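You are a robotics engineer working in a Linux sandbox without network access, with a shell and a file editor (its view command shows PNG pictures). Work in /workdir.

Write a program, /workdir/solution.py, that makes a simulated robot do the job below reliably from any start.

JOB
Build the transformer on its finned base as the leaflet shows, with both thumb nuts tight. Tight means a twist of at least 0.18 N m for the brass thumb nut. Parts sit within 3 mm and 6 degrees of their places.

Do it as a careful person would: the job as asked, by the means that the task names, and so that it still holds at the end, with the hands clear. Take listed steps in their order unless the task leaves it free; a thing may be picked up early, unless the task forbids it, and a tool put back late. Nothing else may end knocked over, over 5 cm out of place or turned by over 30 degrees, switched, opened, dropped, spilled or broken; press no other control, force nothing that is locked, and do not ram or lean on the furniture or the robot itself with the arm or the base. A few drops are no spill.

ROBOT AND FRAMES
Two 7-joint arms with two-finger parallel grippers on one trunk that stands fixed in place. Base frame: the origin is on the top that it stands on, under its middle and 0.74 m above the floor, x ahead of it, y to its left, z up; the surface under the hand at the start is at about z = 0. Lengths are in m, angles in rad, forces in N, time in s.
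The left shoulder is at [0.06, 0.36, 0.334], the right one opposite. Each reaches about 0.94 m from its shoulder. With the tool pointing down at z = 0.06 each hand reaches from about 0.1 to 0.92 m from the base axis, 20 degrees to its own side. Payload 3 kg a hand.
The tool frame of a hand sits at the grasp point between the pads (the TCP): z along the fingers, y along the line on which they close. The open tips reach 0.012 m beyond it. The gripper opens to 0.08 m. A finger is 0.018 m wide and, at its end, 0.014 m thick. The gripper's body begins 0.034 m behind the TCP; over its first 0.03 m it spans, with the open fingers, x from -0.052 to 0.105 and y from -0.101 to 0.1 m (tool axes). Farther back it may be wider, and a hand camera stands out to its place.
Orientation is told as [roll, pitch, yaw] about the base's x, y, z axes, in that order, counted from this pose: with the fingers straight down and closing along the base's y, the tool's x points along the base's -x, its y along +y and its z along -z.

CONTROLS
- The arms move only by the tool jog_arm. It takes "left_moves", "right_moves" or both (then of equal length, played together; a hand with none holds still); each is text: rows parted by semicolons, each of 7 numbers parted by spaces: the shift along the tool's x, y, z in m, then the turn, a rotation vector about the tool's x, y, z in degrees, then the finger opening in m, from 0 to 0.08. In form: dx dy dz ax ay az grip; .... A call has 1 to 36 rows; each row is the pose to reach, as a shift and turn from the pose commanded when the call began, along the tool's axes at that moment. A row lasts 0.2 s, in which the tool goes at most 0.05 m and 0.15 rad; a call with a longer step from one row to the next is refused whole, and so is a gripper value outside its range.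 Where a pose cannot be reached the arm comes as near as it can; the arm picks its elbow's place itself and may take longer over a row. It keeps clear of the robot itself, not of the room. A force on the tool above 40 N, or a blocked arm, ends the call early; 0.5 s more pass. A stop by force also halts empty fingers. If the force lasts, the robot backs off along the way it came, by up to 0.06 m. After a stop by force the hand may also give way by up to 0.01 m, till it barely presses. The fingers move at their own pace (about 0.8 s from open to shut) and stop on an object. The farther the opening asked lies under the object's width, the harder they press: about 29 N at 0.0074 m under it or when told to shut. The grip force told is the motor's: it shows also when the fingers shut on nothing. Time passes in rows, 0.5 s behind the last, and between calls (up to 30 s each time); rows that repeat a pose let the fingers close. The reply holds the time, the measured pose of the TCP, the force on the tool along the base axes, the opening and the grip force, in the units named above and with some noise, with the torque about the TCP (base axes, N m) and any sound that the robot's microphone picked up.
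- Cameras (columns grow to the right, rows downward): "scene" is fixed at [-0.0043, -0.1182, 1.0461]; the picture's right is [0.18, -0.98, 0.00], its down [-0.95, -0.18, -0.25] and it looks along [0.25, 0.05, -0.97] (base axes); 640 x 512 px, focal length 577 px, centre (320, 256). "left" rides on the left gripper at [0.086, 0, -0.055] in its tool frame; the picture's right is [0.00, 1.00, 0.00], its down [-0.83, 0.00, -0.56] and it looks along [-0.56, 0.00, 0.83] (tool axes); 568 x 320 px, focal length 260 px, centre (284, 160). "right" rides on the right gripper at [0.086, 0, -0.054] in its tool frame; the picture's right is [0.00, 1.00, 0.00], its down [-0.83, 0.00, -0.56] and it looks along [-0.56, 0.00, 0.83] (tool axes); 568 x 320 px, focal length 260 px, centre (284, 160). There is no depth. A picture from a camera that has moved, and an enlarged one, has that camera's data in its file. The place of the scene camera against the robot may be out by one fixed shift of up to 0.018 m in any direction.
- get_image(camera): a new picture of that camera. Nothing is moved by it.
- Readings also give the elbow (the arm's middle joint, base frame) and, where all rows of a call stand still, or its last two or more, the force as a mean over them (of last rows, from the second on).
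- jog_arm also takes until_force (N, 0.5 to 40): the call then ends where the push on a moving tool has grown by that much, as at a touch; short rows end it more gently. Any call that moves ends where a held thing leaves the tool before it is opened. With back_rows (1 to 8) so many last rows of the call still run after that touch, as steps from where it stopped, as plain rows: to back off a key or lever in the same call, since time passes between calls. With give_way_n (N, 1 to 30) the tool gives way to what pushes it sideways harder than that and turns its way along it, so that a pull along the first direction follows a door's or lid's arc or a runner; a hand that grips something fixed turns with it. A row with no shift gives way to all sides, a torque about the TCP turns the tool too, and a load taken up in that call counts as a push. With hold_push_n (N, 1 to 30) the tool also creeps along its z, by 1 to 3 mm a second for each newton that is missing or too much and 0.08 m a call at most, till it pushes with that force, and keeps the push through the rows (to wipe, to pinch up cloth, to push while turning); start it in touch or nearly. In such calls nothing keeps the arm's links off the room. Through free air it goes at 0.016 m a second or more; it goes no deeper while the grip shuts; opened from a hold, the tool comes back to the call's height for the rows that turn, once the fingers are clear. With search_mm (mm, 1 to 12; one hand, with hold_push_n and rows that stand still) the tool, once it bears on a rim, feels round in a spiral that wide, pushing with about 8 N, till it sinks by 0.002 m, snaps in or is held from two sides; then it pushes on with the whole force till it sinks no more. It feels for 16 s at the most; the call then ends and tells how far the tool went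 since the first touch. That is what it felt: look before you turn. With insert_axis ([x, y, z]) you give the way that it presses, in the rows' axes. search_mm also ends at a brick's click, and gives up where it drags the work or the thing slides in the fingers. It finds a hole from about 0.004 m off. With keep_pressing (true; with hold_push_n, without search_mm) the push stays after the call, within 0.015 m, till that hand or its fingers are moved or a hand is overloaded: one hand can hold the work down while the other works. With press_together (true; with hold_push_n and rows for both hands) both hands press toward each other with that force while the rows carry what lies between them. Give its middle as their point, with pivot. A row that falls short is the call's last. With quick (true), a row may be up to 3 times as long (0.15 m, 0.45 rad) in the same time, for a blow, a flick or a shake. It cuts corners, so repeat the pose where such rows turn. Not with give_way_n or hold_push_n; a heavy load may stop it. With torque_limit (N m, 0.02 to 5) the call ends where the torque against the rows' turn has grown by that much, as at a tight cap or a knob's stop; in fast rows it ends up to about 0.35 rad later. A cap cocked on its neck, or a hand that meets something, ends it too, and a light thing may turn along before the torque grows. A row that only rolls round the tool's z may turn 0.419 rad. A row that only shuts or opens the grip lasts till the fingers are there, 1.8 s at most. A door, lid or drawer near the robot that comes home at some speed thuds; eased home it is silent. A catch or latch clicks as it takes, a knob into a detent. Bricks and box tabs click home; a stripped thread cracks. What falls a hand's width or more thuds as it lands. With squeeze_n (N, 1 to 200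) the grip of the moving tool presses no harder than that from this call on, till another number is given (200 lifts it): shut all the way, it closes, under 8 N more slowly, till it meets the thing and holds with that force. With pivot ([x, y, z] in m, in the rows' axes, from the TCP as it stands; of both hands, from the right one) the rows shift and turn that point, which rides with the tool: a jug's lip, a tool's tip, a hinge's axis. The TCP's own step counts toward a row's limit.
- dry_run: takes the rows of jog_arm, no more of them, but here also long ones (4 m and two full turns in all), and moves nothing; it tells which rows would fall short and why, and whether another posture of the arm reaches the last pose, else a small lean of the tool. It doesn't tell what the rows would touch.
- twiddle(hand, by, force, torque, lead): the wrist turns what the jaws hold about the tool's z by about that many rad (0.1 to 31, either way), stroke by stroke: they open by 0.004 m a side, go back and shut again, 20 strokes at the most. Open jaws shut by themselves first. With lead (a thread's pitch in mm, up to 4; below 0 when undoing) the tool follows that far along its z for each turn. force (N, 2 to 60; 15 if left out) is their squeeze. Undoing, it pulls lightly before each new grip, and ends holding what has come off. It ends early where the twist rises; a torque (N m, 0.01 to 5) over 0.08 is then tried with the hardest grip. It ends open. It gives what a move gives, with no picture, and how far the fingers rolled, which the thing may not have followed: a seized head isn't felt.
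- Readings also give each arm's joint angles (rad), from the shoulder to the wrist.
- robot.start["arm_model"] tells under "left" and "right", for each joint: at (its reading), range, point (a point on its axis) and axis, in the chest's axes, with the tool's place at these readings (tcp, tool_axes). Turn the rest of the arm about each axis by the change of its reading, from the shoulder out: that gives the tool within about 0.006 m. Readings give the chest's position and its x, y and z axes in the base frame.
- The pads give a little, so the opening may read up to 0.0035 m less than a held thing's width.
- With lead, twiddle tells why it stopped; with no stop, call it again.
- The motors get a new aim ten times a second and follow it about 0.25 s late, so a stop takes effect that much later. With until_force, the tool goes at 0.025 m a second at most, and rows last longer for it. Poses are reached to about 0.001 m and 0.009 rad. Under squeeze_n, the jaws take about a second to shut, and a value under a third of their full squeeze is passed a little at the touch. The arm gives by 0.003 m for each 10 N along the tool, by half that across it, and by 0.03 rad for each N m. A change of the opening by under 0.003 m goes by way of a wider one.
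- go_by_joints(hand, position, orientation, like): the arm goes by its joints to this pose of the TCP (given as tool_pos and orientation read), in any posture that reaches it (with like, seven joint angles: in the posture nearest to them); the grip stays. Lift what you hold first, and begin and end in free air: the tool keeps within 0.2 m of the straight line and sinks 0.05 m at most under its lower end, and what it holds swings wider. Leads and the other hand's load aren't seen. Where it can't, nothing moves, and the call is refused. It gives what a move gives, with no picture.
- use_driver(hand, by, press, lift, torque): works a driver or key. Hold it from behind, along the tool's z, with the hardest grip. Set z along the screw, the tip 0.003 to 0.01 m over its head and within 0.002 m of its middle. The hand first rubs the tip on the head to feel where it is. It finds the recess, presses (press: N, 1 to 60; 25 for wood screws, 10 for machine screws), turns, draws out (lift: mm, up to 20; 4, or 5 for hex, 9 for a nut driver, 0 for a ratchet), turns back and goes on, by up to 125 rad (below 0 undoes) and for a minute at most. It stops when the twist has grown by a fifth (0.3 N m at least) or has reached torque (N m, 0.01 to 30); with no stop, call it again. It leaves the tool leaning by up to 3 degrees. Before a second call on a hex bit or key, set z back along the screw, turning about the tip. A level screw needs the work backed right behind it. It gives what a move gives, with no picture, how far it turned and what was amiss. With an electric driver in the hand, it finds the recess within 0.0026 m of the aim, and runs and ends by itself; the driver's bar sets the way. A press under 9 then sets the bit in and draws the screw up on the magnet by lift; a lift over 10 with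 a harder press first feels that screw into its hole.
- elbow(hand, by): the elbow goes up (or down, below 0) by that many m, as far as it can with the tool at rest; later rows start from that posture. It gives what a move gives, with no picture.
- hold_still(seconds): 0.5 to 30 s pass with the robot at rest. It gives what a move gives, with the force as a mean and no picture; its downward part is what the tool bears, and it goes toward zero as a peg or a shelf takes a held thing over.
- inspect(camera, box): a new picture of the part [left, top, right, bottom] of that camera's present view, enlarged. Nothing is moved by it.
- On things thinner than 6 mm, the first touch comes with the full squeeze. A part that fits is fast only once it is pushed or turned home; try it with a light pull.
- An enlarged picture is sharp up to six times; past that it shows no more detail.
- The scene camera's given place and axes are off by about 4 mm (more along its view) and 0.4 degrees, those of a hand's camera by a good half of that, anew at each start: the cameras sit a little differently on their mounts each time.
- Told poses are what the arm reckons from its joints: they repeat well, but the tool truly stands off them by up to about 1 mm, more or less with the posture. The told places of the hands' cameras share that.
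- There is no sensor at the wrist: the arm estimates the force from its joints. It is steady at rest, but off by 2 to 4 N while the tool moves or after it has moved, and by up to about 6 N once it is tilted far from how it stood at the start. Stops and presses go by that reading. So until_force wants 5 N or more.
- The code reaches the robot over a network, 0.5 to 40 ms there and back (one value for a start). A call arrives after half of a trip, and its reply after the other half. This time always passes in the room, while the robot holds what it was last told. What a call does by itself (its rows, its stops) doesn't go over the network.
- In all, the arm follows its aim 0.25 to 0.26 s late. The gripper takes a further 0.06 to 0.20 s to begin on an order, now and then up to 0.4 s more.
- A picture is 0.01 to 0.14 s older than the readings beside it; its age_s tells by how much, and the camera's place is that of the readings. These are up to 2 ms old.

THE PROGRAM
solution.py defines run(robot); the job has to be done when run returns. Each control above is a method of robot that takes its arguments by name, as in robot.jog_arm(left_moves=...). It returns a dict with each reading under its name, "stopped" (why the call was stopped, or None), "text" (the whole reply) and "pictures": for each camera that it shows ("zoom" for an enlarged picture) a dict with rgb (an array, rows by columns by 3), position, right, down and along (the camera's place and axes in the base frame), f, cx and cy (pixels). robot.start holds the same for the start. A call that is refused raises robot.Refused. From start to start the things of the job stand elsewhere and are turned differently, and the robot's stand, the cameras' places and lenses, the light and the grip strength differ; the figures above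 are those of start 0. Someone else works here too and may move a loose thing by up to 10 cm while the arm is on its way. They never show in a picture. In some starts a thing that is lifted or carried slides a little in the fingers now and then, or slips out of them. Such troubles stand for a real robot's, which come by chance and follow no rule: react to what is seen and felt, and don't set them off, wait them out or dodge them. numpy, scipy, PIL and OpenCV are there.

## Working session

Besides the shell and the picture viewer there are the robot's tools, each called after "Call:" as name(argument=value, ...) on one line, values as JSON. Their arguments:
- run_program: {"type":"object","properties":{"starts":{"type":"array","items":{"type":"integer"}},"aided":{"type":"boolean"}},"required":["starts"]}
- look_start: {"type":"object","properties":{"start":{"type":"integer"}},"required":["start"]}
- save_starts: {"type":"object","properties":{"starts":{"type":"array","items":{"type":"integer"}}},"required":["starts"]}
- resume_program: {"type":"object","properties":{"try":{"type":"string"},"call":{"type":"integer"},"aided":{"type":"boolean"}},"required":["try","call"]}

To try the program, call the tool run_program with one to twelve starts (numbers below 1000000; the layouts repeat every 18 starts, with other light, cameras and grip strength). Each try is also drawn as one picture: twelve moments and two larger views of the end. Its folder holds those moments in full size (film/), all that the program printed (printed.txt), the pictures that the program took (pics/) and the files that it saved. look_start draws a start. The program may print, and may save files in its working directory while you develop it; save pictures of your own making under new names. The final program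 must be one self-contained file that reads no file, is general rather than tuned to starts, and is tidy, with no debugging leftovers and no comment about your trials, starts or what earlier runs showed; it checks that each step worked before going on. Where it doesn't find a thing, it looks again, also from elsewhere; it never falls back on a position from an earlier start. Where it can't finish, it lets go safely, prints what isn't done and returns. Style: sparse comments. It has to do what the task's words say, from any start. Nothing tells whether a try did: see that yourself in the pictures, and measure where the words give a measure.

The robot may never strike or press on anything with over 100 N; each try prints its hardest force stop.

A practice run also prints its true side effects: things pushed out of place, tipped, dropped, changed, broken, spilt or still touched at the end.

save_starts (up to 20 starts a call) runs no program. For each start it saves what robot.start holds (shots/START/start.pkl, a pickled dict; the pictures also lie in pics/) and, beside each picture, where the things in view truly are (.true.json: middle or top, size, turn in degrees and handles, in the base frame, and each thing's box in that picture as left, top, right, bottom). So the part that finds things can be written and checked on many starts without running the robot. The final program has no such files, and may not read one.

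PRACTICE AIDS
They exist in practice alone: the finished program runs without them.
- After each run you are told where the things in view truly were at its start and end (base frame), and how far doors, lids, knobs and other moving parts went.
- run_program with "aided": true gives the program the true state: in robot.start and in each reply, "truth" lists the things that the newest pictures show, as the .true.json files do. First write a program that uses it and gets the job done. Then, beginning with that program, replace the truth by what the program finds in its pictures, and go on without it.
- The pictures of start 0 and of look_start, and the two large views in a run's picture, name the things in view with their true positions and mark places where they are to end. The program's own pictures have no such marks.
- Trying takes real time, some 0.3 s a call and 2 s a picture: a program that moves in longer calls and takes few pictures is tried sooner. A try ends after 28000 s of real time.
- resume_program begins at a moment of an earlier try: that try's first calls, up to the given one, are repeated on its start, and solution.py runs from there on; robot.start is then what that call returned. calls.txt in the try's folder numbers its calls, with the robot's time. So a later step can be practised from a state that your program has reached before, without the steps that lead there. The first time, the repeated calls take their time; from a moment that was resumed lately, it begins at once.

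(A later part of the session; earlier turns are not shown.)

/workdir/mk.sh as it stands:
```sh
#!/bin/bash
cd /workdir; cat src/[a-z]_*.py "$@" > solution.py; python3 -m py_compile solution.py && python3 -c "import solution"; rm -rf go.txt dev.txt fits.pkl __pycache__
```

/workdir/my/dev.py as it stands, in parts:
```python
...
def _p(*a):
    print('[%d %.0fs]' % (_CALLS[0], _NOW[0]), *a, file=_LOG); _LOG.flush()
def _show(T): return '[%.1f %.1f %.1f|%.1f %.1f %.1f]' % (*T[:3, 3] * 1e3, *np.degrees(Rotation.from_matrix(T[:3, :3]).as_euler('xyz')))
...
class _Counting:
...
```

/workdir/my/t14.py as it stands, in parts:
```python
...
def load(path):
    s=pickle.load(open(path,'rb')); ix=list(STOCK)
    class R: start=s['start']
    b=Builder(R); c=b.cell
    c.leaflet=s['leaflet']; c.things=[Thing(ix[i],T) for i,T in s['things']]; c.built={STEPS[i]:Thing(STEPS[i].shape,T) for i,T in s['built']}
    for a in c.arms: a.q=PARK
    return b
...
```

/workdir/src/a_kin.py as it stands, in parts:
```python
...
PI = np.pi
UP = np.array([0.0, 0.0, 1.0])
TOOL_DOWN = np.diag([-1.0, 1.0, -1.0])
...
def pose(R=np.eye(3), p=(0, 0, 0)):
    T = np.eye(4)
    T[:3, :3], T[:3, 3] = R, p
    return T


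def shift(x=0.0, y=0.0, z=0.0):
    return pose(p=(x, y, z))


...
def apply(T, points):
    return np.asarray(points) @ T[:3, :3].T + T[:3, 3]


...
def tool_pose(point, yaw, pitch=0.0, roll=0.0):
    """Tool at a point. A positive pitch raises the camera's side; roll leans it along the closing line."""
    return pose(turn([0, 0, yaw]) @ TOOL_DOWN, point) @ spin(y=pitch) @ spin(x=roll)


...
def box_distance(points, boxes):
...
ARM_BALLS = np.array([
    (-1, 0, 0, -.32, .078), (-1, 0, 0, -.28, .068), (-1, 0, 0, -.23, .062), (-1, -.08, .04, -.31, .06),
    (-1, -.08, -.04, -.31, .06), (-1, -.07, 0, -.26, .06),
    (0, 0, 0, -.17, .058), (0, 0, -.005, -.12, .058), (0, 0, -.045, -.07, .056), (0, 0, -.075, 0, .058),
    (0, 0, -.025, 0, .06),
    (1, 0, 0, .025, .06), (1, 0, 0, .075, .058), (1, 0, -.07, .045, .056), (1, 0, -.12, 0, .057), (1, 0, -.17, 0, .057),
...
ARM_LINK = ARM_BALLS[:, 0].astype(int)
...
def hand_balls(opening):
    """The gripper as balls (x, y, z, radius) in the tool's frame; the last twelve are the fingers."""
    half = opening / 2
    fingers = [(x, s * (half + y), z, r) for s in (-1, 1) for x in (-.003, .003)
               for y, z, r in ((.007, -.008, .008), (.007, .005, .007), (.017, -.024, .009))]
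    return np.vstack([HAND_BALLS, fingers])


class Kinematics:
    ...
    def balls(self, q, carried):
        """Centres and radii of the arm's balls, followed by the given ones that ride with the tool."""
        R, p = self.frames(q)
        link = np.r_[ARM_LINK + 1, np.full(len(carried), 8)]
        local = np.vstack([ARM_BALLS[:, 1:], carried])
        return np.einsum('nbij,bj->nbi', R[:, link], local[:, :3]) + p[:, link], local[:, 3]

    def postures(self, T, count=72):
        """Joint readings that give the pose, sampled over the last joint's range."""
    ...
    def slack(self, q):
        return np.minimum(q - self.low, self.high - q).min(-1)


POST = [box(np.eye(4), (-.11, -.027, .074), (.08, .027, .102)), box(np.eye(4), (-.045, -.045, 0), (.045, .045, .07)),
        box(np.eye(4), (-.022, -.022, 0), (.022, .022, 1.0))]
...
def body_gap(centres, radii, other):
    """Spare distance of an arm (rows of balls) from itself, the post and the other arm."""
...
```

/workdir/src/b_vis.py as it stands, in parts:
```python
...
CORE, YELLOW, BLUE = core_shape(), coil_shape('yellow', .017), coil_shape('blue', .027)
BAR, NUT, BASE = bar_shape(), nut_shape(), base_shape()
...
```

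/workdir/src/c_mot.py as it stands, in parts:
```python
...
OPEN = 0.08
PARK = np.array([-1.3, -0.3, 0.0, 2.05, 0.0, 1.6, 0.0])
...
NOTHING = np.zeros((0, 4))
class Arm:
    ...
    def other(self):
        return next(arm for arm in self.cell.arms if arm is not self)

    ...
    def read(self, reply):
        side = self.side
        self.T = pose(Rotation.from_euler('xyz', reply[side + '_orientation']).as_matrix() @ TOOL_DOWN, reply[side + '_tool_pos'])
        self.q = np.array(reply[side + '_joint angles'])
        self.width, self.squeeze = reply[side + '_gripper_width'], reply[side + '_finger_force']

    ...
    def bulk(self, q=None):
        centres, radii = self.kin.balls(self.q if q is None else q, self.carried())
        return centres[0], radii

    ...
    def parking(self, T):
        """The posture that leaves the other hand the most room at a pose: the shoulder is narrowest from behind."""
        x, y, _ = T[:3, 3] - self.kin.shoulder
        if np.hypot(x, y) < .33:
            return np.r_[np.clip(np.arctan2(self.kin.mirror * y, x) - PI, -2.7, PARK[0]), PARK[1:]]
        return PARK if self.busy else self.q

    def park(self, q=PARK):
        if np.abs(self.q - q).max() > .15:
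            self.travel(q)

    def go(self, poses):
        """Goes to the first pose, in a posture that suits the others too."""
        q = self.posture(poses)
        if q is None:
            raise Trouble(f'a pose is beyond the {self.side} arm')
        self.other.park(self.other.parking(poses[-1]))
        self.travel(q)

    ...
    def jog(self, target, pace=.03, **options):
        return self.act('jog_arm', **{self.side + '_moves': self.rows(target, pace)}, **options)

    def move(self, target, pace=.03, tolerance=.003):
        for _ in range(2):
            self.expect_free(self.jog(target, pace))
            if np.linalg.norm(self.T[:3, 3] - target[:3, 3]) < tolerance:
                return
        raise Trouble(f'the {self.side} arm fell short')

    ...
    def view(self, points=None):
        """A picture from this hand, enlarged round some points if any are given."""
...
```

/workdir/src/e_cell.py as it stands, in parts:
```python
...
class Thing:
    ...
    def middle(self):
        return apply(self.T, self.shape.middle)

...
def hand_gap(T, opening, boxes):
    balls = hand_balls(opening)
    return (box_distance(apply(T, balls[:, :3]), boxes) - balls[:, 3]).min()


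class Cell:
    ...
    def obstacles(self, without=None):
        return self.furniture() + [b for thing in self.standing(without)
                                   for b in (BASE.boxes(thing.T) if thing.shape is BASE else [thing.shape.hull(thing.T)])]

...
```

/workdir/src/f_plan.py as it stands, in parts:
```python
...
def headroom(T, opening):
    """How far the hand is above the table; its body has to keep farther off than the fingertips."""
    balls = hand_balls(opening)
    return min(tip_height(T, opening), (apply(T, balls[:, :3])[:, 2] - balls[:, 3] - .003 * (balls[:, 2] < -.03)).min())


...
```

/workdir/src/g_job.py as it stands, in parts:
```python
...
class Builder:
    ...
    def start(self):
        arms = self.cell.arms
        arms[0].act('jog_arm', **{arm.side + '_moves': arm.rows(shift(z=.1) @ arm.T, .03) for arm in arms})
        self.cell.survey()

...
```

```bash
cd /workdir && cat > my/t22.py <<'EOF'
exec(open('my/t21.py').read().rsplit("if __name__",1)[0])
_case=case
def case(n):
    b,c,th=_case(0)
    c.things=[t for t in c.things if t.shape is not BLUE]
    if n: c.things=[t for t in c.things if t.shape is not BASE]
    return b,c,th
from multiprocessing import Pool
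with Pool(2) as p:
    for o in p.imap(score,range(2)): print(o,'\n',flush=True)
EOF
OMP_NUM_THREADS=1 python3 my/t22.py
```

```text
base[205 100 0|0 0 104] yellow coil[131 256 0|0 0 167] core[215 -165 32|-180 0 -88] clamp bar[336 15 0|0 0 -86] nut[338 -203 0|0 0 -174] nut[3 -167 0|0 0 66]
-0.0046 left [128 241 17|0 -26 94] 0.3 hg -0.007 room 0.010 body -0.005 awk 0.57 w 0.061 [ 1.17  0.58  0.18  2.65  2.71 -0.4   0.29] [-0.005  0.043  0.125  0.159  0.014  0.223]
-0.0058 left [141 254 17|0 -26 150] -0.3 hg -0.001 room 0.013 body -0.006 awk 0.52 w 0.070 [ 0.09  0.71  0.79  2.72  2.32 -0.48  1.17] [-0.006  0.04   0.129  0.161  0.098  0.327]
-0.008 left [128 241 16|-0 -14 94] 0.3 hg 0.007 room 0.029 body -0.008 awk 0.49 w 0.058 [ 1.13  0.42  0.37  2.89  2.21 -0.19  0.93] [-0.008  0.017  0.078  0.168  0.056  0.247]
-0.0084 left [128 241 16|0 -14 109] 0.55 hg 0.003 room 0.025 body -0.008 awk 0.49 w 0.067 [ 0.87  0.44  0.54  2.9   2.13 -0.22  1.17] [-0.008  0.005  0.085  0.17   0.072  0.266]
-0.0089 left [126 257 17|0 -26 135] -0.55 hg -0.012 room -0.000 body -0.009 awk 0.45 w 0.079 [ 0.6   0.59  0.37  2.67  2.8  -0.38  0.53] [-0.009  0.031  0.121  0.16   0.065  0.299]
-0.009 left [131 256 17|0 -26 135] -0.55 hg -0.014 room 0.010 body -0.005 awk 0.39 w 0.079 [ 1.5   0.71 -0.76  2.78 -2.14 -0.55 -1.06] [-0.005  0.034  0.088  0.162  0.035  0.224]
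-0.0098 left [128 241 17|0 43 -86] 0.3 hg -0.015 room -0.008 body -0.010 awk 0.67 w 0.061 [ 0.06  0.49  0.87  2.91 -0.91  0.94  0.45] [-0.01   0.009  0.135  0.172  0.066  0.286]
-0.0107 left [136 255 17|0 -26 135] -0.55 hg -0.016 room 0.008 body -0.002 awk 0.45 w 0.079 [ 1.37  0.66 -0.65  2.73 -2.3  -0.49 -0.91] [-0.002  0.038  0.099  0.165  0.06   0.239]
-0.0107 right [136 255 17|0 -26 135] -0.55 hg -0.016 room 0.003 body -0.009 awk 0.45 w 0.079 [ 0.41  1.16  0.91  1.96 -1.11  0.4  -0.43] [ 0.294  0.277  0.335  0.182  0.068 -0.009]
-0.0109 left [136 255 17|0 -26 150] -0.3 hg 0.000 room 0.018 body -0.011 awk 0.45 w 0.070 [ 1.18  0.63 -0.58  2.75 -2.26 -0.48 -0.83] [-0.011  0.037  0.101  0.165  0.105  0.266] 

yellow coil[131 256 0|0 0 167] core[215 -165 32|-180 0 -88] clamp bar[336 15 0|0 0 -86] nut[338 -203 0|0 0 -174] nut[3 -167 0|0 0 66]
0.0052 left [128 241 17|0 -26 109] 0.55 hg 0.104 room 0.075 body 0.005 awk 0.57 w 0.070 [ 1.52  0.62 -0.48  2.65 -2.67 -0.43 -0.67] [0.005 0.044 0.113 0.169 0.022 0.219]
0.0037 left [128 241 17|0 52 -71] 0.55 hg 0.064 room 0.036 body 0.004 awk 0.70 w 0.070 [ 0.26  0.49  0.67  2.83 -0.59  0.97  0.37] [0.004 0.021 0.142 0.175 0.074 0.284]
0.0027 left [141 254 17|0 -26 135] -0.55 hg 0.118 room 0.075 body 0.003 awk 0.52 w 0.079 [ 0.56  0.6   0.38  2.64  2.76 -0.41  0.53] [0.003 0.042 0.132 0.158 0.071 0.296]
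-0.0015 left [136 255 17|0 -26 135] -0.55 hg 0.119 room 0.075 body -0.002 awk 0.45 w 0.079 [ 1.37  0.66 -0.65  2.73 -2.3  -0.49 -0.91] [-0.002  0.038  0.099  0.165  0.06   0.239]
-0.0018 right [128 241 17|0 -26 109] 0.55 hg 0.104 room 0.075 body -0.002 awk 0.57 w 0.070 [ 1.03  0.93  0.53  1.6   2.63 -0.33 -3.3 ] [ 0.368  0.323  0.302  0.164  0.058 -0.002]
-0.0033 right [128 241 17|0 52 -71] 0.55 hg 0.064 room 0.036 body -0.003 awk 0.70 w 0.070 [ 0.53  1.06  0.84  1.88  2.83  0.15 -0.75] [ 0.295  0.297  0.284  0.174  0.074 -0.003]
-0.004 left [130 251 17|0 -26 109] 0.55 hg 0.113 room 0.075 body -0.004 awk 0.45 w 0.070 [ 1.81  0.74 -0.84  2.75 -2.2  -0.53 -1.22] [-0.004  0.037  0.085  0.164 -0.004  0.207]
-0.0042 left [131 256 17|-0 -26 123] 0.8 hg 0.119 room 0.075 body -0.004 awk 0.39 w 0.079 [ 1.29  0.6  -0.41  2.67 -2.67 -0.4  -0.59] [-0.004  0.035  0.11   0.169  0.063  0.249]
-0.0043 right [141 254 17|0 -26 135] -0.55 hg 0.118 room 0.075 body -0.004 awk 0.52 w 0.079 [ 0.98  0.76  0.45  2.04  0.47  0.2  -1.54] [ 0.347  0.273  0.33   0.18   0.074 -0.004]
-0.0044 left [131 256 17|0 -26 121] -0.8 hg 0.119 room 0.075 body -0.004 awk 0.39 w 0.079 [-1.75 -0.62  2.62  2.69 -2.54 -0.42 -0.75] [-0.004  0.035  0.127  0.169  0.047  0.239] 
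```

```bash
cd /workdir && cat > my/p6.py <<'EOF'

def run(robot):
    b = Builder(_Counting(robot)); b.start(); c = b.cell; L, R = c.arms
    rng = np.random.default_rng(int(abs(robot.start['left_tool_pos'][1]) * 1e4)); out = []
    sgn = 1 if min(np.linalg.norm(t.middle[:2] - [.06, .36]) for t in c.things) > min(np.linalg.norm(t.middle[:2] - [.06, -.36]) for t in c.things) else -1
    own, far = (L, R) if sgn > 0 else (R, L)
    for kind, arm, count in (('own', own, 45), ('other', far, 45), ('post', far, 25), ('post', own, 20)):
        n = 0
        for _ in range(4000):
            if n >= count or _time.process_time() > 1300: break
            C = np.array([0, 0, 0] if kind == 'post' else [.06, sgn * .36, 0])
            az = rng.uniform(-1.7, 1.7) if kind == 'post' else -sgn * rng.uniform(-.2, 1.9)
            u = np.array([np.cos(az), np.sin(az), 0]); w = rng.uniform(.03, .08)
            yaw, pitch = rng.uniform(-PI, PI), rng.uniform(-.55, 1.1)
            if rng.random() < .75: yaw = az + PI * (pitch > 0) * (1 if True else 0) + rng.normal(0, .6)
            T = tool_pose(C + rng.uniform(.02, .035) * UP, yaw, pitch)
            if T[:3, 2] @ u > .1: T = tool_pose(T[:3, 3], yaw + PI, pitch)
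            T = shift(z=max(0, .008 - headroom(T, w))) @ T
            boxes = c.obstacles(); other = arm.other.bulk(arm.other.parking(shift(*u * .15) @ T))
            r0 = None
            for r in np.arange(.06, .24, .012):
                q = arm.kin.postures(shift(*u * r) @ T, 36); q = q[(q[:, 3] < 2.9) & (arm.kin.slack(q) > .15)]
                if len(q) and body_gap(*arm.kin.balls(q, hand_balls(w)), other).max() > .018: r0 = r; break
            if r0 is None: continue
            T0 = shift(*u * r0) @ T; depth = .066
            while depth > 0 and hand_gap(shift(*-u * depth) @ T0, w, boxes + POST[:1]) < .003: depth -= .004
            if depth < .03 or min(hand_gap(shift(*-u * d) @ T0, w, boxes + POST[:1]) for d in np.arange(0, depth, .01)) < .003: continue
            pre = shift(*u * .03 + .07 * UP) @ T0
            if min(hand_gap(P, OPEN, boxes) for P in (pre, T0, shift(*u * .015 + .035 * UP) @ T0)) < .012: continue
            if arm.postures([pre, T0], boxes)[1].max(initial=0) < .4: continue
            try:
                arm.go([pre, T0]); arm.grip = w; arm.move(T0, .02)
                r = arm.jog(shift(*-u * depth) @ T0, .002)
                txt = [l for l in r['text'].split('\n') if 'short' in l or 'meet' in l]
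                out.append(dict(kind=kind, side=arm.side, q=arm.q.copy(), T=arm.T.copy(), qo=arm.other.q.copy(), w=arm.width, txt=txt, stopped=r['stopped'], T0=T0, u=u, depth=depth))
                _p('PROBE', kind, arm.side, _show(arm.T @ pose(TOOL_DOWN)), 'model %.4f' % body_gap(*arm.kin.balls(arm.q, hand_balls(arm.width)), arm.other.bulk())[0], txt, r['stopped'])
                n += 1
                arm.jog(T0, .02); arm.jog(pre, .03)
            except (Trouble, robot.Refused) as e:
                _p('PROBE trouble', e); arm.jog(shift(*u * .03 + .05 * UP) @ arm.T)
            _pk.dump(dict(start={k: v for k, v in robot.start.items() if k not in ('pictures', 'truth')}, out=out), open('bound.pkl', 'wb'))
    for arm in c.arms:
        arm.other.park(); arm.park(np.r_[-2.7, PARK[1:]]); arm.view(); arm.park()
EOF
./mk.sh my/dev.py my/p6.py
```

```text
(no output)
```

Call:
run_program(starts=[2,9])

```text
start 2: the program ran to its end; ended at 1978 s after 973 calls; force stops 0; side effects: none; picture: runs/037_start2/film.png
truly, at the start (base frame, m): 
truly, at the end (base frame, m):

start 9: the program ran to its end; ended at 2126 s after 982 calls; force stops 0; side effects: none; picture: runs/037_start9/film.png
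truly, at the start (base frame, m): transformer base middle [0.192, -0.089, 0.055], turned 155.0 degrees; ferrite core middle [0.336, 0.029, 0.016], turned 64.0 degrees; wound coil middle [0.341, 0.124, 0.009], turned -38.0 degrees; wound coil middle [0.452, 0.344, 0.014], turned -74.0 degrees; ferrite core middle [0.32, -0.18, 0.016], turned -82.0 degrees; clamp bar middle [0.303, -0.266, 0.005], turned -159.0 degrees; brass thumb nut middle [0.423, -0.016, 0.008], turned -18.0 degrees; brass thumb nut middle [0.369, -0.056, 0.008], turned 134.0 degrees; leaflet middle [0.584, 0.025, 0.133], turned -98.0 degrees
truly, at the end (base frame, m): transformer base middle [0.192, -0.089, 0.055], turned 155.0 degrees; ferrite core middle [0.336, 0.029, 0.016], turned 64.0 degrees; wound coil middle [0.341, 0.124, 0.009], turned -38.0 degrees; wound coil middle [0.452, 0.344, 0.014], turned -74.0 degrees; ferrite core middle [0.32, -0.18, 0.016], turned -82.0 degrees; clamp bar middle [0.303, -0.266, 0.005], turned -159.0 degrees; brass thumb nut middle [0.423, -0.016, 0.008], turned -18.0 degrees; brass thumb nut middle [0.369, -0.056, 0.008], turned 134.0 degrees
```

```bash
cd /workdir; grep -c PROBE runs/037_start*/dev.txt; grep "PROBE trouble" runs/037_start*/dev.txt | cut -c1-150 | head; grep -c REFUSED runs/037_start*/dev.txt; grep PROBE runs/037_start2/dev.txt | sed -n '1,4p;50,53p;95,98p' | cut -c1-330; cat > my/k4.py <<'EOF'
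exec(open('my/t14.py').read().split("if __name__")[0])
import glob,re
rows=[]
for f in glob.glob('runs/037_start*/bound.pkl'):
    d=pickle.load(open(f,'rb')); K={s:Kinematics(d['start'],s) for s in('left','right')}
    for o in d['out']:
        o['K']=K[o['side']]; o['Ko']=K['left' if o['side']=='right' else 'right']; rows.append(o)
def nearest(o):
    c,r=o['K'].balls(o['q'],hand_balls(o['w'])); c=c[0]
    link=np.r_[ARM_LINK,np.full(len(r)-len(ARM_LINK),7)]
    if o['kind']=='post':
        D=np.array([box_distance(c,[B])-r for B in POST[1:]]).T; D[link<2]=1
    else:
        co,ro=(o['K'].balls(o['q'],NOTHING) if o['kind']=='own' else o['Ko'].balls(o['qo'],NOTHING)); co=co[0][:16]; ro=ro[:16]
        D=np.linalg.norm(c[:,None]-co,axis=2)-r[:,None]-ro; D[link<4]=1
    i,j=np.unravel_index(D.argmin(),D.shape)
    return D.min(),i-len(ARM_LINK),j,c[i]
if __name__=='__main__':
  for kind in('own','other','post'):
    print(kind); res=[]
    for o in rows:
        if o['kind']!=kind: continue
        d,i,j,p=nearest(o); why=re.findall(r'would meet ([a-z\' ]*)|(limit)',' '.join(o['txt']))
        res.append((int(i),int(j),round(d*1e3),('-' if not o['txt'] else (''.join(why[0])[4:9] if why else '?'))))
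    import collections
    g=collections.defaultdict(list)
    for i,j,d,w in res: g[i].append('%d:%d%s'%(j,d,w[0]))
    for i in sorted(g): print('  ball',i,(hand_balls(0)[i] if i>=0 else ARM_BALLS[i]),' '.join(sorted(g[i])))
EOF
OMP_NUM_THREADS=1 python3 my/k4.py
```

```text
runs/037_start2/dev.txt:139
runs/037_start9/dev.txt:135
runs/037_start2/dev.txt:[62 98s] PROBE trouble the right arm fell short
runs/037_start2/dev.txt:[69 110s] PROBE trouble the right arm fell short
runs/037_start2/dev.txt:[311 594s] PROBE trouble the right arm fell short
runs/037_start2/dev.txt:[318 604s] PROBE trouble the right arm fell short
runs/037_start2/dev.txt:10
runs/037_start9/dev.txt:5
[23 29s] PROBE own right [166.8 -245.3 34.5|0.4 34.4 69.6] model -0.0015 ["right hand out of reach, approached as far as the arm can: row 14 (row 14: the arm would meet the robot's body; short by 0.004 m and 0.0 rad)"] None
[31 44s] PROBE own right [128.5 -234.1 22.1|0.5 51.3 7.3] model -0.0170 ["right hand out of reach, approached as far as the arm can: row 20 (row 20: the arm would meet the robot's body; short by 0.003 m and 0.0 rad)"] None
[37 53s] PROBE own right [168.3 -218.1 25.3|0.1 32.1 57.5] model 0.0095 ["right hand out of reach, approached as far as the arm can: row 9 (row 9: the arm would meet the robot's body; short by 0.004 m and 0.0 rad)"] None
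[42 63s] PROBE own right [73.8 -227.9 24.1|0.3 48.1 74.4] model -0.0053 ["right hand out of reach, approached as far as the arm can: row 20 (row 20: the arm would meet the robot's body; short by 0.004 m and 0.0 rad)"] None
[351 667s] PROBE other left [113.8 -222.9 31.6|0.1 54.7 21.8] model -0.0157 ["left hand out of reach, approached as far as the arm can: row 25 (row 25: the arm would meet the robot's body; short by 0.005 m and 0.0 rad)"] None
[359 683s] PROBE other left [217.7 -336.0 31.1|0.2 5.0 -137.4] model -0.0106 ['left hand out of reach, approached as far as the arm can: row 19 (row 19: the arm would meet the other arm; short by 0.004 m and 0.0 rad)'] None
[365 696s] PROBE other left [214.6 -388.3 25.7|0.3 30.0 15.8] model -0.0147 ["left hand out of reach, approached as far as the arm can: row 19 (row 19: the arm would meet the robot's body; short by 0.003 m and 0.0 rad)"] None
[372 711s] PROBE other left [126.5 -234.4 26.8|0.3 43.2 35.4] model -0.0094 ["left hand out of reach, approached as far as the arm can: row 21 (row 21: the arm would meet the robot's body; short by 0.004 m and 0.0 rad)"] None
[660 1305s] PROBE post left [99.5 -21.5 32.3|-0.2 26.3 18.5] model 0.0006 [] None
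[665 1315s] PROBE post left [133.4 -14.9 22.8|0.1 25.3 36.1] model 0.0001 [] None
[673 1332s] PROBE post left [134.5 -67.8 23.5|0.0 4.8 86.0] model -0.0080 [] None
[680 1353s] PROBE post left [77.3 -54.5 22.2|0.1 39.1 -39.9] model -0.0014 [] None
own
  ball -11 [ 4.     0.     0.    -0.23   0.055] 15:70r 15:97r
  ball -8 [ 4.     0.     0.087 -0.08   0.032] 12:-19? 12:14r 12:14r 12:14r 12:15r 12:15r 12:15r 12:15r 12:16r 12:16r 12:23r 12:25r 12:26r 12:26r 12:26r 12:32r 9:-26r 9:-27r 9:-29r 9:8r
  ball -5 [5.   0.   0.   0.   0.05] 8:54?
  ball 0 [ 0.    -0.081 -0.054  0.022] 0:37r 0:39r 1:37r 1:40r 1:42r
  ball 8 [ 0.     0.081 -0.054  0.022] 1:36r 1:36r 1:41r 1:42r 1:44r 1:46r
  ball 22 [ 0.092  0.    -0.06   0.023] 2:32r 2:32r 2:32r 2:33r 2:33r 2:33r 2:34r 2:34r 2:34r 2:34r 2:35r 2:35r 2:35r 2:35r 2:36r 2:38r 2:39r 2:39r 2:49r 2:59r 2:68r 2:77r
  ball 27 [ 0.003 -0.007  0.005  0.007] 0:19r 0:21r 0:23r 0:26r 0:27r 0:27r 0:28r 0:28r 0:30r 0:31r 0:31r 0:31r 0:31r 0:32r 0:32r 0:33r 0:33r 0:34r 0:34r
  ball 33 [0.003 0.007 0.005 0.007] 0:19r 0:21r 0:25r 0:25r 0:27r 0:27r 0:28r 0:28r 0:30r 0:31r 0:32r 0:33r 0:33r 0:34r 0:36r
other
  ball -7 [4.    0.    0.082 0.    0.05 ] 7:28r 8:33r
  ball -3 [5.    0.088 0.038 0.    0.046] 12:36o
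  ball 0 [ 0.    -0.081 -0.054  0.022] 0:39r 1:36r 1:36r 1:40r 1:41r 1:42r
  ball 8 [ 0.     0.081 -0.054  0.022] 1:40r 1:41r 1:41r 1:41r 1:41r 1:42r 1:43r 1:45r
  ball 9 [ 0.    -0.076 -0.085  0.026] 2:35r 2:47r 2:51r
  ball 15 [ 0.     0.076 -0.085  0.026] 2:37r 2:41r 2:51r
  ball 16 [-0.04  -0.007 -0.055  0.014] 1:42r 1:43r 1:44r 2:44r
  ball 18 [-0.04   0.007 -0.055  0.014] 1:39o 1:40r 1:40r 1:42r 1:42r 1:42r 1:43r 1:44r 1:44r 1:50r
  ball 22 [ 0.092  0.    -0.06   0.023] 1:34r 2:32r 2:32r 2:32r 2:33r 2:33r 2:33r 2:34r 2:34r 2:35r 2:35r 2:35r 2:35r 2:35r 2:35r 2:36r 2:36r 2:36r 2:36r 2:37r 2:37r 2:37r 2:37r 2:37r 2:38r 2:38r 2:38r 2:38r 2:38r 2:39r 2:39r 2:39r 6:36r
  ball 24 [-0.003 -0.007  0.005  0.007] 0:32r 0:35r 0:41o
  ball 27 [ 0.003 -0.007  0.005  0.007] 0:29r 0:30r 0:31r 0:31r 0:32r 0:33r
  ball 30 [-0.003  0.007  0.005  0.007] 0:30r 0:36r 0:37r
  ball 33 [0.003 0.007 0.005 0.007] 0:24r 0:25r 0:25r 0:28r 0:29r 0:30r 0:31r 0:31r
post
  ball -7 [4.    0.    0.082 0.    0.05 ] 1:-11- 1:-8- 1:-9- 1:1- 1:12- 1:20- 1:7- 1:9-
  ball 0 [ 0.    -0.081 -0.054  0.022] 0:1- 0:5-
  ball 1 [ 0.    -0.061 -0.054  0.022] 0:1-
  ball 7 [ 0.     0.061 -0.054  0.022] 0:-6-
  ball 8 [ 0.     0.081 -0.054  0.022] 0:-4- 0:0- 0:12- 0:13- 0:20- 0:21-
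  ball 16 [-0.04  -0.007 -0.055  0.014] 0:-2- 0:14- 0:17-
  ball 18 [-0.04   0.007 -0.055  0.014] 0:12- 0:24- 0:4- 0:5- 0:9-
  ball 22 [ 0.092  0.    -0.06   0.023] 0:-1- 0:-7- 0:-9- 0:10- 0:19- 0:40- 0:5- 1:-12- 1:-21- 1:-4- 1:-4- 1:-5- 1:-5- 1:-5- 1:1- 1:1- 1:10- 1:10- 1:11- 1:13- 1:14- 1:15- 1:21- 1:26- 1:3- 1:4- 1:6- 1:6- 1:7- 1:8- 1:8- 1:8- 1:8-
  ball 27 [ 0.003 -0.007  0.005  0.007] 0:-1- 0:-1r 0:0r 0:10r 0:12r 0:2r 0:5r 0:5r 0:6r 0:8- 0:9r
  ball 30 [-0.003  0.007  0.005  0.007] 0:18-
  ball 33 [0.003 0.007 0.005 0.007] 0:-10r 0:-1r 0:-4r 0:-5r 0:-5r 0:-6r 0:0r 0:11- 0:13r 0:14- 0:17r 0:1r 0:25- 0:3r 0:4- 0:4r 0:6r 0:7-
  ball 34 [ 0.003  0.017 -0.024  0.009] 0:0r
```

```bash
cd /workdir && cat > my/k5.py <<'EOF'
exec(open('my/k4.py').read().rsplit("if __name__",1)[0])
import collections
g=collections.defaultdict(list)
for o in rows:
    if not o['txt']: continue
    d,i,j,p=nearest(o)
    C=np.zeros(3) if o['kind']=='post' else (o['K'] if o['kind']=='own' else o['Ko']).shoulder
    v=p-C; az=abs(np.degrees(np.arctan2(v[1],v[0])))
    name='post' if o['kind']=='post' else 'finger' if i>=23 else 'camera' if i==22 else 'hand' if i>=0 else 'arm'
    r=hand_balls(0)[i,3] if i>=0 else 0
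    if name in('post','finger'):
        tips=apply(o['T'],np.array([(x,s*(o['w']/2+y),.012) for x in(-.009,.009) for s in (-1,1) for y in (0,.014)]))-C
        k=np.hypot(*tips[:,:2].T).argmin(); g[name].append((round(az),round(np.hypot(*tips[k,:2])*1e3),round((tips[k]+C)[2]*1e3),round(d*1e3)))
    else: g[name].append((round(az),round((np.hypot(*v[:2])-r)*1e3),round(p[2]*1e3),round(d*1e3)))
for k in g: print(k,'(az, radial, z, gap)',*sorted(g[k]),'\n')
for o in rows:
    d,i,j,p=nearest(o)
    if i<0 and o['kind']!='post': print(o['kind'],i,j,round(d*1e3),o['q'].round(2),o['txt'][0][58:130] if o['txt'] else '')
EOF
OMP_NUM_THREADS=1 python3 my/k5.py; grep REFUSED runs/037_start*/dev.txt | cut -c1-260
```

```text
camera (az, radial, z, gap) (0, 89, 139, 32) (2, 90, 133, 32) (3, 92, 136, 35) (3, 94, 112, 33) (3, 95, 126, 35) (4, 95, 125, 35) (5, 93, 132, 34) (5, 94, 125, 33) (5, 96, 115, 34) (6, 93, 134, 35) (9, 97, 116, 35) (12, 94, 121, 33) (12, 98, 112, 36) (15, 99, 108, 37) (18, 91, 137, 34) (19, 98, 115, 36) (20, 92, 128, 32) (20, 95, 123, 35) (21, 93, 124, 32) (24, 92, 132, 34) (26, 93, 118, 32) (28, 97, 107, 35) (29, 129, 122, 68) (30, 97, 103, 35) (35, 96, 123, 36) (36, 99, 125, 39) (38, 97, 129, 38) (39, 96, 136, 39) (41, 92, 139, 35) (43, 97, 113, 36) (43, 100, 78, 34) (50, 91, 133, 33) (50, 100, 115, 38) (51, 101, 105, 39) (51, 110, 125, 49) (54, 98, 126, 38) (56, 92, 142, 36) (57, 117, 137, 59) (60, 93, 127, 33) (61, 97, 130, 38) (65, 98, 111, 37) (66, 98, 129, 39) (67, 93, 136, 35) (67, 100, 105, 38) (68, 96, 134, 38) (72, 91, 139, 34) (74, 98, 114, 37) (75, 95, 132, 36) (76, 96, 138, 39) (77, 94, 111, 32) (77, 98, 110, 37) (79, 91, 134, 33) (82, 99, 107, 37) (82, 138, 124, 77) (103, 94, 128, 34) 

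finger (az, radial, z, gap) (0, 100, 30, 25) (1, 100, 30, 28) (3, 104, 26, 30) (4, 92, 23, 19) (7, 100, 24, 27) (10, 108, 25, 34) (11, 103, 31, 30) (11, 104, 25, 30) (12, 116, 15, 41) (13, 108, 21, 32) (14, 103, 35, 31) (16, 96, 30, 21) (20, 107, 31, 34) (21, 110, 24, 35) (23, 103, 25, 28) (23, 110, 32, 36) (24, 95, 27, 19) (24, 96, 31, 21) (24, 105, 36, 33) (24, 110, 22, 34) (26, 101, 20, 28) (28, 99, 26, 25) (28, 103, 22, 30) (30, 101, 31, 28) (31, 107, 34, 33) (32, 105, 38, 31) (35, 100, 30, 27) (36, 106, 29, 33) (40, 97, 27, 24) (41, 103, 26, 28) (42, 99, 29, 26) (42, 100, 27, 25) (43, 105, 32, 32) (46, 105, 33, 31) (48, 100, 27, 27) (50, 105, 33, 31) (51, 97, 21, 23) (52, 103, 32, 31) (52, 105, 35, 33) (55, 105, 36, 31) (56, 106, 37, 32) (57, 104, 32, 31) (57, 104, 33, 31) (59, 102, 32, 29) (66, 105, 31, 32) (67, 102, 31, 30) (68, 105, 35, 33) (69, 98, 25, 25) (69, 112, 14, 37) (76, 111, 25, 36) (79, 102, 24, 27) (79, 104, 35, 31) (81, 103, 32, 29) (82, 106, 34, 32) 

arm (az, radial, z, gap) (4, 142, 275, 36) (9, 184, 320, 23) (9, 193, 243, 54) (15, 157, 272, 14) (22, 186, 339, 26) (23, 157, 270, 15) (25, 155, 266, 16) (28, 156, 268, 16) (29, 161, 275, 15) (29, 278, 274, 97) (30, 180, 295, 26) (35, 132, 243, 28) (42, 201, 484, 70) (45, 161, 279, 14) (46, 167, 292, 14) (50, 163, 278, 15) (55, 172, 305, 15) (61, 189, 306, 32) (62, 179, 307, 25) (63, 144, 343, -19) (65, 133, 331, -27) (68, 181, 332, 26) (71, 154, 260, 33) (73, 170, 335, 8) (79, 138, 347, -26) (85, 132, 334, -29) 

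hand (az, radial, z, gap) (6, 102, 88, 39) (8, 96, 118, 35) (8, 105, 87, 42) (8, 106, 76, 40) (10, 105, 65, 37) (13, 98, 120, 37) (13, 102, 81, 37) (13, 103, 74, 36) (14, 101, 80, 36) (16, 106, 81, 41) (17, 105, 83, 40) (17, 106, 73, 40) (18, 106, 88, 42) (19, 105, 92, 43) (19, 108, 78, 42) (22, 106, 93, 44) (25, 108, 83, 43) (28, 112, 119, 51) (28, 113, 74, 46) (29, 106, 99, 44) (33, 115, 83, 50) (34, 102, 114, 41) (35, 109, 85, 44) (36, 109, 119, 47) (40, 107, 73, 40) (40, 109, 59, 39) (42, 108, 87, 44) (46, 108, 74, 41) (46, 113, 106, 51) (51, 106, 82, 41) (51, 108, 64, 39) (53, 108, 74, 42) (55, 109, 84, 45) (57, 105, 89, 42) (57, 106, 85, 42) (58, 107, 89, 44) (60, 106, 81, 41) (64, 107, 84, 42) (68, 107, 71, 41) (69, 106, 88, 43) (72, 107, 80, 41) (78, 102, 77, 36) (89, 105, 81, 40) (90, 105, 91, 42) (95, 100, 85, 36) 

post (az, radial, z, gap) (2, 54, 31, 12) (3, 52, 26, 9) (5, 54, 34, 13) (16, 54, 27, 10) (24, 46, 21, -1) (26, 54, 37, 5) (28, 55, 35, 6) (28, 55, 37, 5) (29, 54, 32, 4) (33, 55, 36, 2) (36, 55, 36, 0) (37, 55, 29, 0) (37, 55, 33, 1) (38, 73, 37, 17) (41, 50, 21, 0) (42, 47, 21, -10) (43, 54, 29, -6) (44, 55, 29, -4) (44, 55, 37, -5) (53, 51, 25, -5) (54, 54, 32, -1) (60, 55, 37, 3) (66, 54, 32, 6) 

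own -8 12 15 [-1.04  1.64  1.17  2.84 -1.54  1.9   0.89]  row 9 (row 9: the arm would meet the robot's body; short by 0.004 m and
own -8 12 32 [-0.23  0.99  1.06  2.83 -1.04  1.31  0.85]  row 20 (row 20: the arm would meet the robot's body; short by 0.004 m a
own -8 12 26 [-1.83  1.16  1.06  2.83 -1.14  1.4   0.99]  row 19 (row 19: the arm would meet the robot's body; short by 0.003 m a
own -8 12 14 [-0.6   1.48  1.21  2.84 -1.55  1.7   0.83]  row 3 (row 3: the arm would meet the robot's body; short by 0.004 m and
own -8 12 25 [-0.12  0.81  1.06  2.83 -1.25  1.49  0.42]  row 18 (row 18: the arm would meet the robot's body; short by 0.004 m a
own -8 12 15 [-0.56  1.6   1.21  2.83 -1.5   1.87  0.87]  row 6 (row 6: the arm would meet the robot's body; short by 0.004 m and
own -8 12 16 [-1.9   1.7   1.18  2.84 -1.59  1.79 -2.05]  row 5 (row 5: the arm would meet the robot's body; short by 0.004 m and
own -5 8 54 [ 1.1   0.27 -0.87  3.04  0.7   0.48 -3.63]  row 19 (row 19: joint 4, 7 at its end (1 is at the shoulder); short by 
own -8 12 26 [ 0.04  0.35  0.8   2.94 -0.75  0.82  0.34]  row 18 (row 18: the arm would meet the robot's body; short by 0.004 m a
own -8 12 14 [-1.69  1.6   1.17  2.84 -1.52  1.7  -1.99]  row 4 (row 4: the arm would meet the robot's body; short by 0.004 m and
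own -8 12 23 [-1.17  0.91  1.1   2.86 -1.02  1.27  0.78]  row 19 (row 19: the arm would meet the robot's body; short by 0.005 m a
own -8 12 15 [-0.37  1.12  1.16  2.84 -1.27  1.66  0.65]  row 19 (row 19: the arm would meet the robot's body; short by 0.004 m a
own -8 12 26 [-0.89  0.37  0.92  2.95 -0.63  0.79  0.41]  row 18 (row 18: the arm would meet the robot's body; short by 0.003 m a
own -8 12 14 [-0.54  1.3   1.16  2.84 -1.35  1.65  0.84]  row 19 (row 19: the arm would meet the robot's body; short by 0.004 m a
own -8 12 16 [-0.94  1.59  1.18  2.84 -1.6   1.68  1.07]  row 3 (row 3: the arm would meet the robot's body; short by 0.004 m and
own -8 12 15 [-0.95  1.68  1.19  2.84 -1.49  1.98  0.91]  row 7 (row 7: the arm would meet the robot's body; short by 0.004 m and
other -3 12 36 [ 0.95  1.04  0.55  1.38 -0.69  0.96 -0.68] row 19 (row 19: the arm would meet the other arm; short by 0.004 m and 0
own -11 15 97 [-1.28  1.52  1.23  2.84 -1.54  1.61 -2.07] row 3 (row 3: the arm would meet the robot's body; short by 0.004 m and 
own -8 9 8 [-0.5  -0.49  2.2   3.03  0.56  0.6  -0.72] row 15 (row 15: the arm would meet the robot's body; short by 0.003 m an
own -8 12 -19 [ 2.52  0.36 -1.06  3.03  0.87  0.68 -3.64] row 19 (row 19: joint 4, 7 at its end (1 is at the shoulder); short by 0
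own -11 15 70 [ 0.39  0.13  0.38  3.03 -0.73  0.52 -3.06] row 15 (row 15: the arm would meet the robot's body; short by 0.003 m an
own -8 9 -26 [-0.25 -0.45  1.96  3.03  0.94  0.6  -0.79] row 22 (row 22: the arm would meet the robot's body; short by 0.004 m an
own -8 9 -29 [-0.33 -0.5   2.13  3.03  1.04  0.54 -0.98] row 26 (row 26: the arm would meet the robot's body; short by 0.005 m an
own -8 9 -27 [-0.68 -0.6   2.14  3.03  1.01  0.62 -1.01] row 28 (row 28: the arm would meet the robot's body; short by 0.004 m an
other -7 7 28 [ 0.83  1.32  0.87  1.12 -0.73  1.01 -1.27]  row 33 (row 33: the arm would meet the robot's body; short by 0.003 m a
other -7 8 33 [ 1.03  0.76  0.62  1.98  2.15 -0.01  0.27]  row 21 (row 21: the arm would meet the robot's body; short by 0.005 m a
runs/037_start2/dev.txt:[57 92s] right go_by_joints REFUSED it found no way there; nothing moved q [-0.67  1.18  1.55  2.81 -0.96  1.52 -0.9 ] like [-0.8   1.02  1.56  2.83 -1.14  1.38 -2.58] from [127.9 -155.4 118.7|147.5 8.0 -15.5] to [ 196.01 -155.02   99.7
runs/037_start2/dev.txt:[64 103s] right go_by_joints REFUSED it found no way there; nothing moved q [-0.64  1.15  1.61  2.79 -1.13  1.79 -1.04] like [-0.48  1.    1.52  2.84 -1.13  1.56  0.45] from [195.2 -179.3 123.4|142.7 -4.6 1.1] to [ 149.28 -169.92   93.4
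runs/037_start2/dev.txt:[111 194s] right go_by_joints REFUSED it found no way there; nothing moved q [-1.8   0.63  1.66  2.81 -0.66  1.39 -1.79] like [-1.91  1.13  1.5   2.83 -1.14  1.43 -2.34] from [255.9 -375.6 125.0|142.8 23.7 -50.6] to [ 293.39 -376.91   9
runs/037_start2/dev.txt:[122 221s] right go_by_joints REFUSED it found no way there; nothing moved q [-0.3   0.6   1.3   2.15 -0.82  1.56 -0.26] like [-0.94  1.14  1.57  2.83 -1.21  1.51  0.53] from [389.8 -54.2 191.3|174.9 -34.8 -80.6] to [ 224.11 -176.74  10
runs/037_start2/dev.txt:[246 468s] right go_by_joints REFUSED it found no way there; nothing moved q [-1.23  0.69  1.4   2.78 -0.73  1.38  0.39] like [-1.52  1.11  1.57  2.82 -1.21  1.53  0.45] from [238.4 -302.3 94.4|172.9 -46.4 -140.1] to [ 300.87 -310.03  1
runs/037_start2/dev.txt:[292 562s] right go_by_joints REFUSED it found no way there; nothing moved q [-0.66  0.39  1.26  2.8  -0.73  1.54  0.15] like [-0.86  1.01  1.54  2.82 -1.25  1.67  0.21] from [227.7 -327.1 117.5|-179.5 -64.9 -110.0] to [ 249.98 -223.38 
runs/037_start2/dev.txt:[306 589s] right go_by_joints REFUSED it found no way there; nothing moved q [-0.52  1.12  1.49  2.79 -1.11  1.58  0.72] like [-0.61  1.26  1.49  2.84 -1.24  1.46  0.93] from [147.6 -156.2 94.6|-176.5 -33.1 -99.1] to [ 128.16 -123.63   
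runs/037_start2/dev.txt:[313 598s] right go_by_joints REFUSED it found no way there; nothing moved q [-1.01  1.33  1.57  2.78 -1.14  1.54 -0.53] like [-1.47  1.28  1.5   2.82 -1.15  1.44 -2.02] from [223.7 -156.3 123.3|157.4 0.0 -51.2] to [ 277.27 -244.64  104
runs/037_start2/dev.txt:[458 884s] right go_by_joints REFUSED it found no way there; nothing moved q [-2.12 -0.3  -0.09  2.05 -0.02  1.6   0.03] like [-1.76 -0.3   0.    2.05  0.    1.6   0.  ] from [-196.6 -693.7 452.7|180.0 -11.9 52.2] to [ -19.28 -773.81  4
runs/037_start2/dev.txt:[468 902s] left go_by_joints REFUSED it found no way there; nothing moved q [ 0.72  0.42  0.68  2.43 -0.13  0.26 -0.96] like [ 0.75  0.39  0.72  2.46 -0.4   0.25 -0.43] from [99.9 -153.8 93.0|-179.8 14.8 41.1] to [  56.19 -150.03  104.1
runs/037_start9/dev.txt:[53 99s] left go_by_joints REFUSED it found no way there; nothing moved q [-0.35  0.65  1.46  2.63 -1.3   1.62 -0.12] like [-0.58  1.16  1.5   2.84 -1.21  1.78  0.45] from [301.2 120.6 131.4|174.2 -50.5 55.6] to [172.18 196.85  94.82] [
runs/037_start9/dev.txt:[239 476s] left go_by_joints REFUSED it found no way there; nothing moved q [-0.74  1.5   1.44  2.77 -0.95  1.79 -0.55] like [-0.8   1.52  1.45  2.83 -1.21  1.77 -2.1 ] from [113.9 180.9 122.4|-135.3 5.9 32.3] to [144.3  167.66  99.34] 
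runs/037_start9/dev.txt:[290 591s] left go_by_joints REFUSED it found no way there; nothing moved q [-0.53  0.34  1.45  2.77 -0.57  1.33  0.27] like [-0.57  1.    1.54  2.83 -1.19  1.4   0.45] from [201.1 220.2 111.6|171.4 -50.2 113.0] to [159.58 135.06  93.15
runs/037_start9/dev.txt:[323 661s] left go_by_joints REFUSED it found no way there; nothing moved q [-0.31  0.4   1.43  2.67 -0.48  1.25 -0.05] like [-0.99  0.99  1.54  2.83 -1.19  1.49  0.37] from [169.1 131.3 114.9|-164.9 -39.4 79.5] to [245.49 217.35  92.89
runs/037_start9/dev.txt:[502 1038s] right go_by_joints REFUSED it found no way there; nothing moved q [ 0.91  1.37  0.86  0.7  -0.64  1.29 -1.48] like [ 0.76  1.17  0.89  1.12 -0.56  1.08 -1.48] from [289.3 405.1 99.7|180.0 13.4 -16.2] to [250.4  395.68 135.02
```

```bash
cd /workdir && python3 - <<'EOF'
import cv2,numpy as np,glob
ims=[cv2.imread(f) for r in ('2','9') for f in sorted(glob.glob('runs/037_start%s/pics/*.png'%r))[-2:]]
ims+= [cv2.resize(cv2.imread(sorted(glob.glob('runs/037_start%s/film/*.png'%r))[-1]),(568,320)) for r in ('2','9')]
cv2.imwrite('my/a.png',np.vstack([np.hstack(ims[i:i+2]) for i in range(0,len(ims),2)]))
import collections
L=[l.split() for r in ('2','9') for l in open('runs/037_start%s/go.txt'%r)]
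q=np.array([[float(x) for x in l[2:9]] for l in L]); e=np.array([[float(x) for x in l[10:17]] for l in L])
print(len(q),q.min(0),q.max(0),(np.abs(e).max(1)>.2).sum())
EOF
```

```text
777 [-2.7  -1.37 -1.69  0.7  -2.74 -0.45 -3.33] [2.23 1.48 2.22 2.89 2.73 2.37 1.81] 5
```

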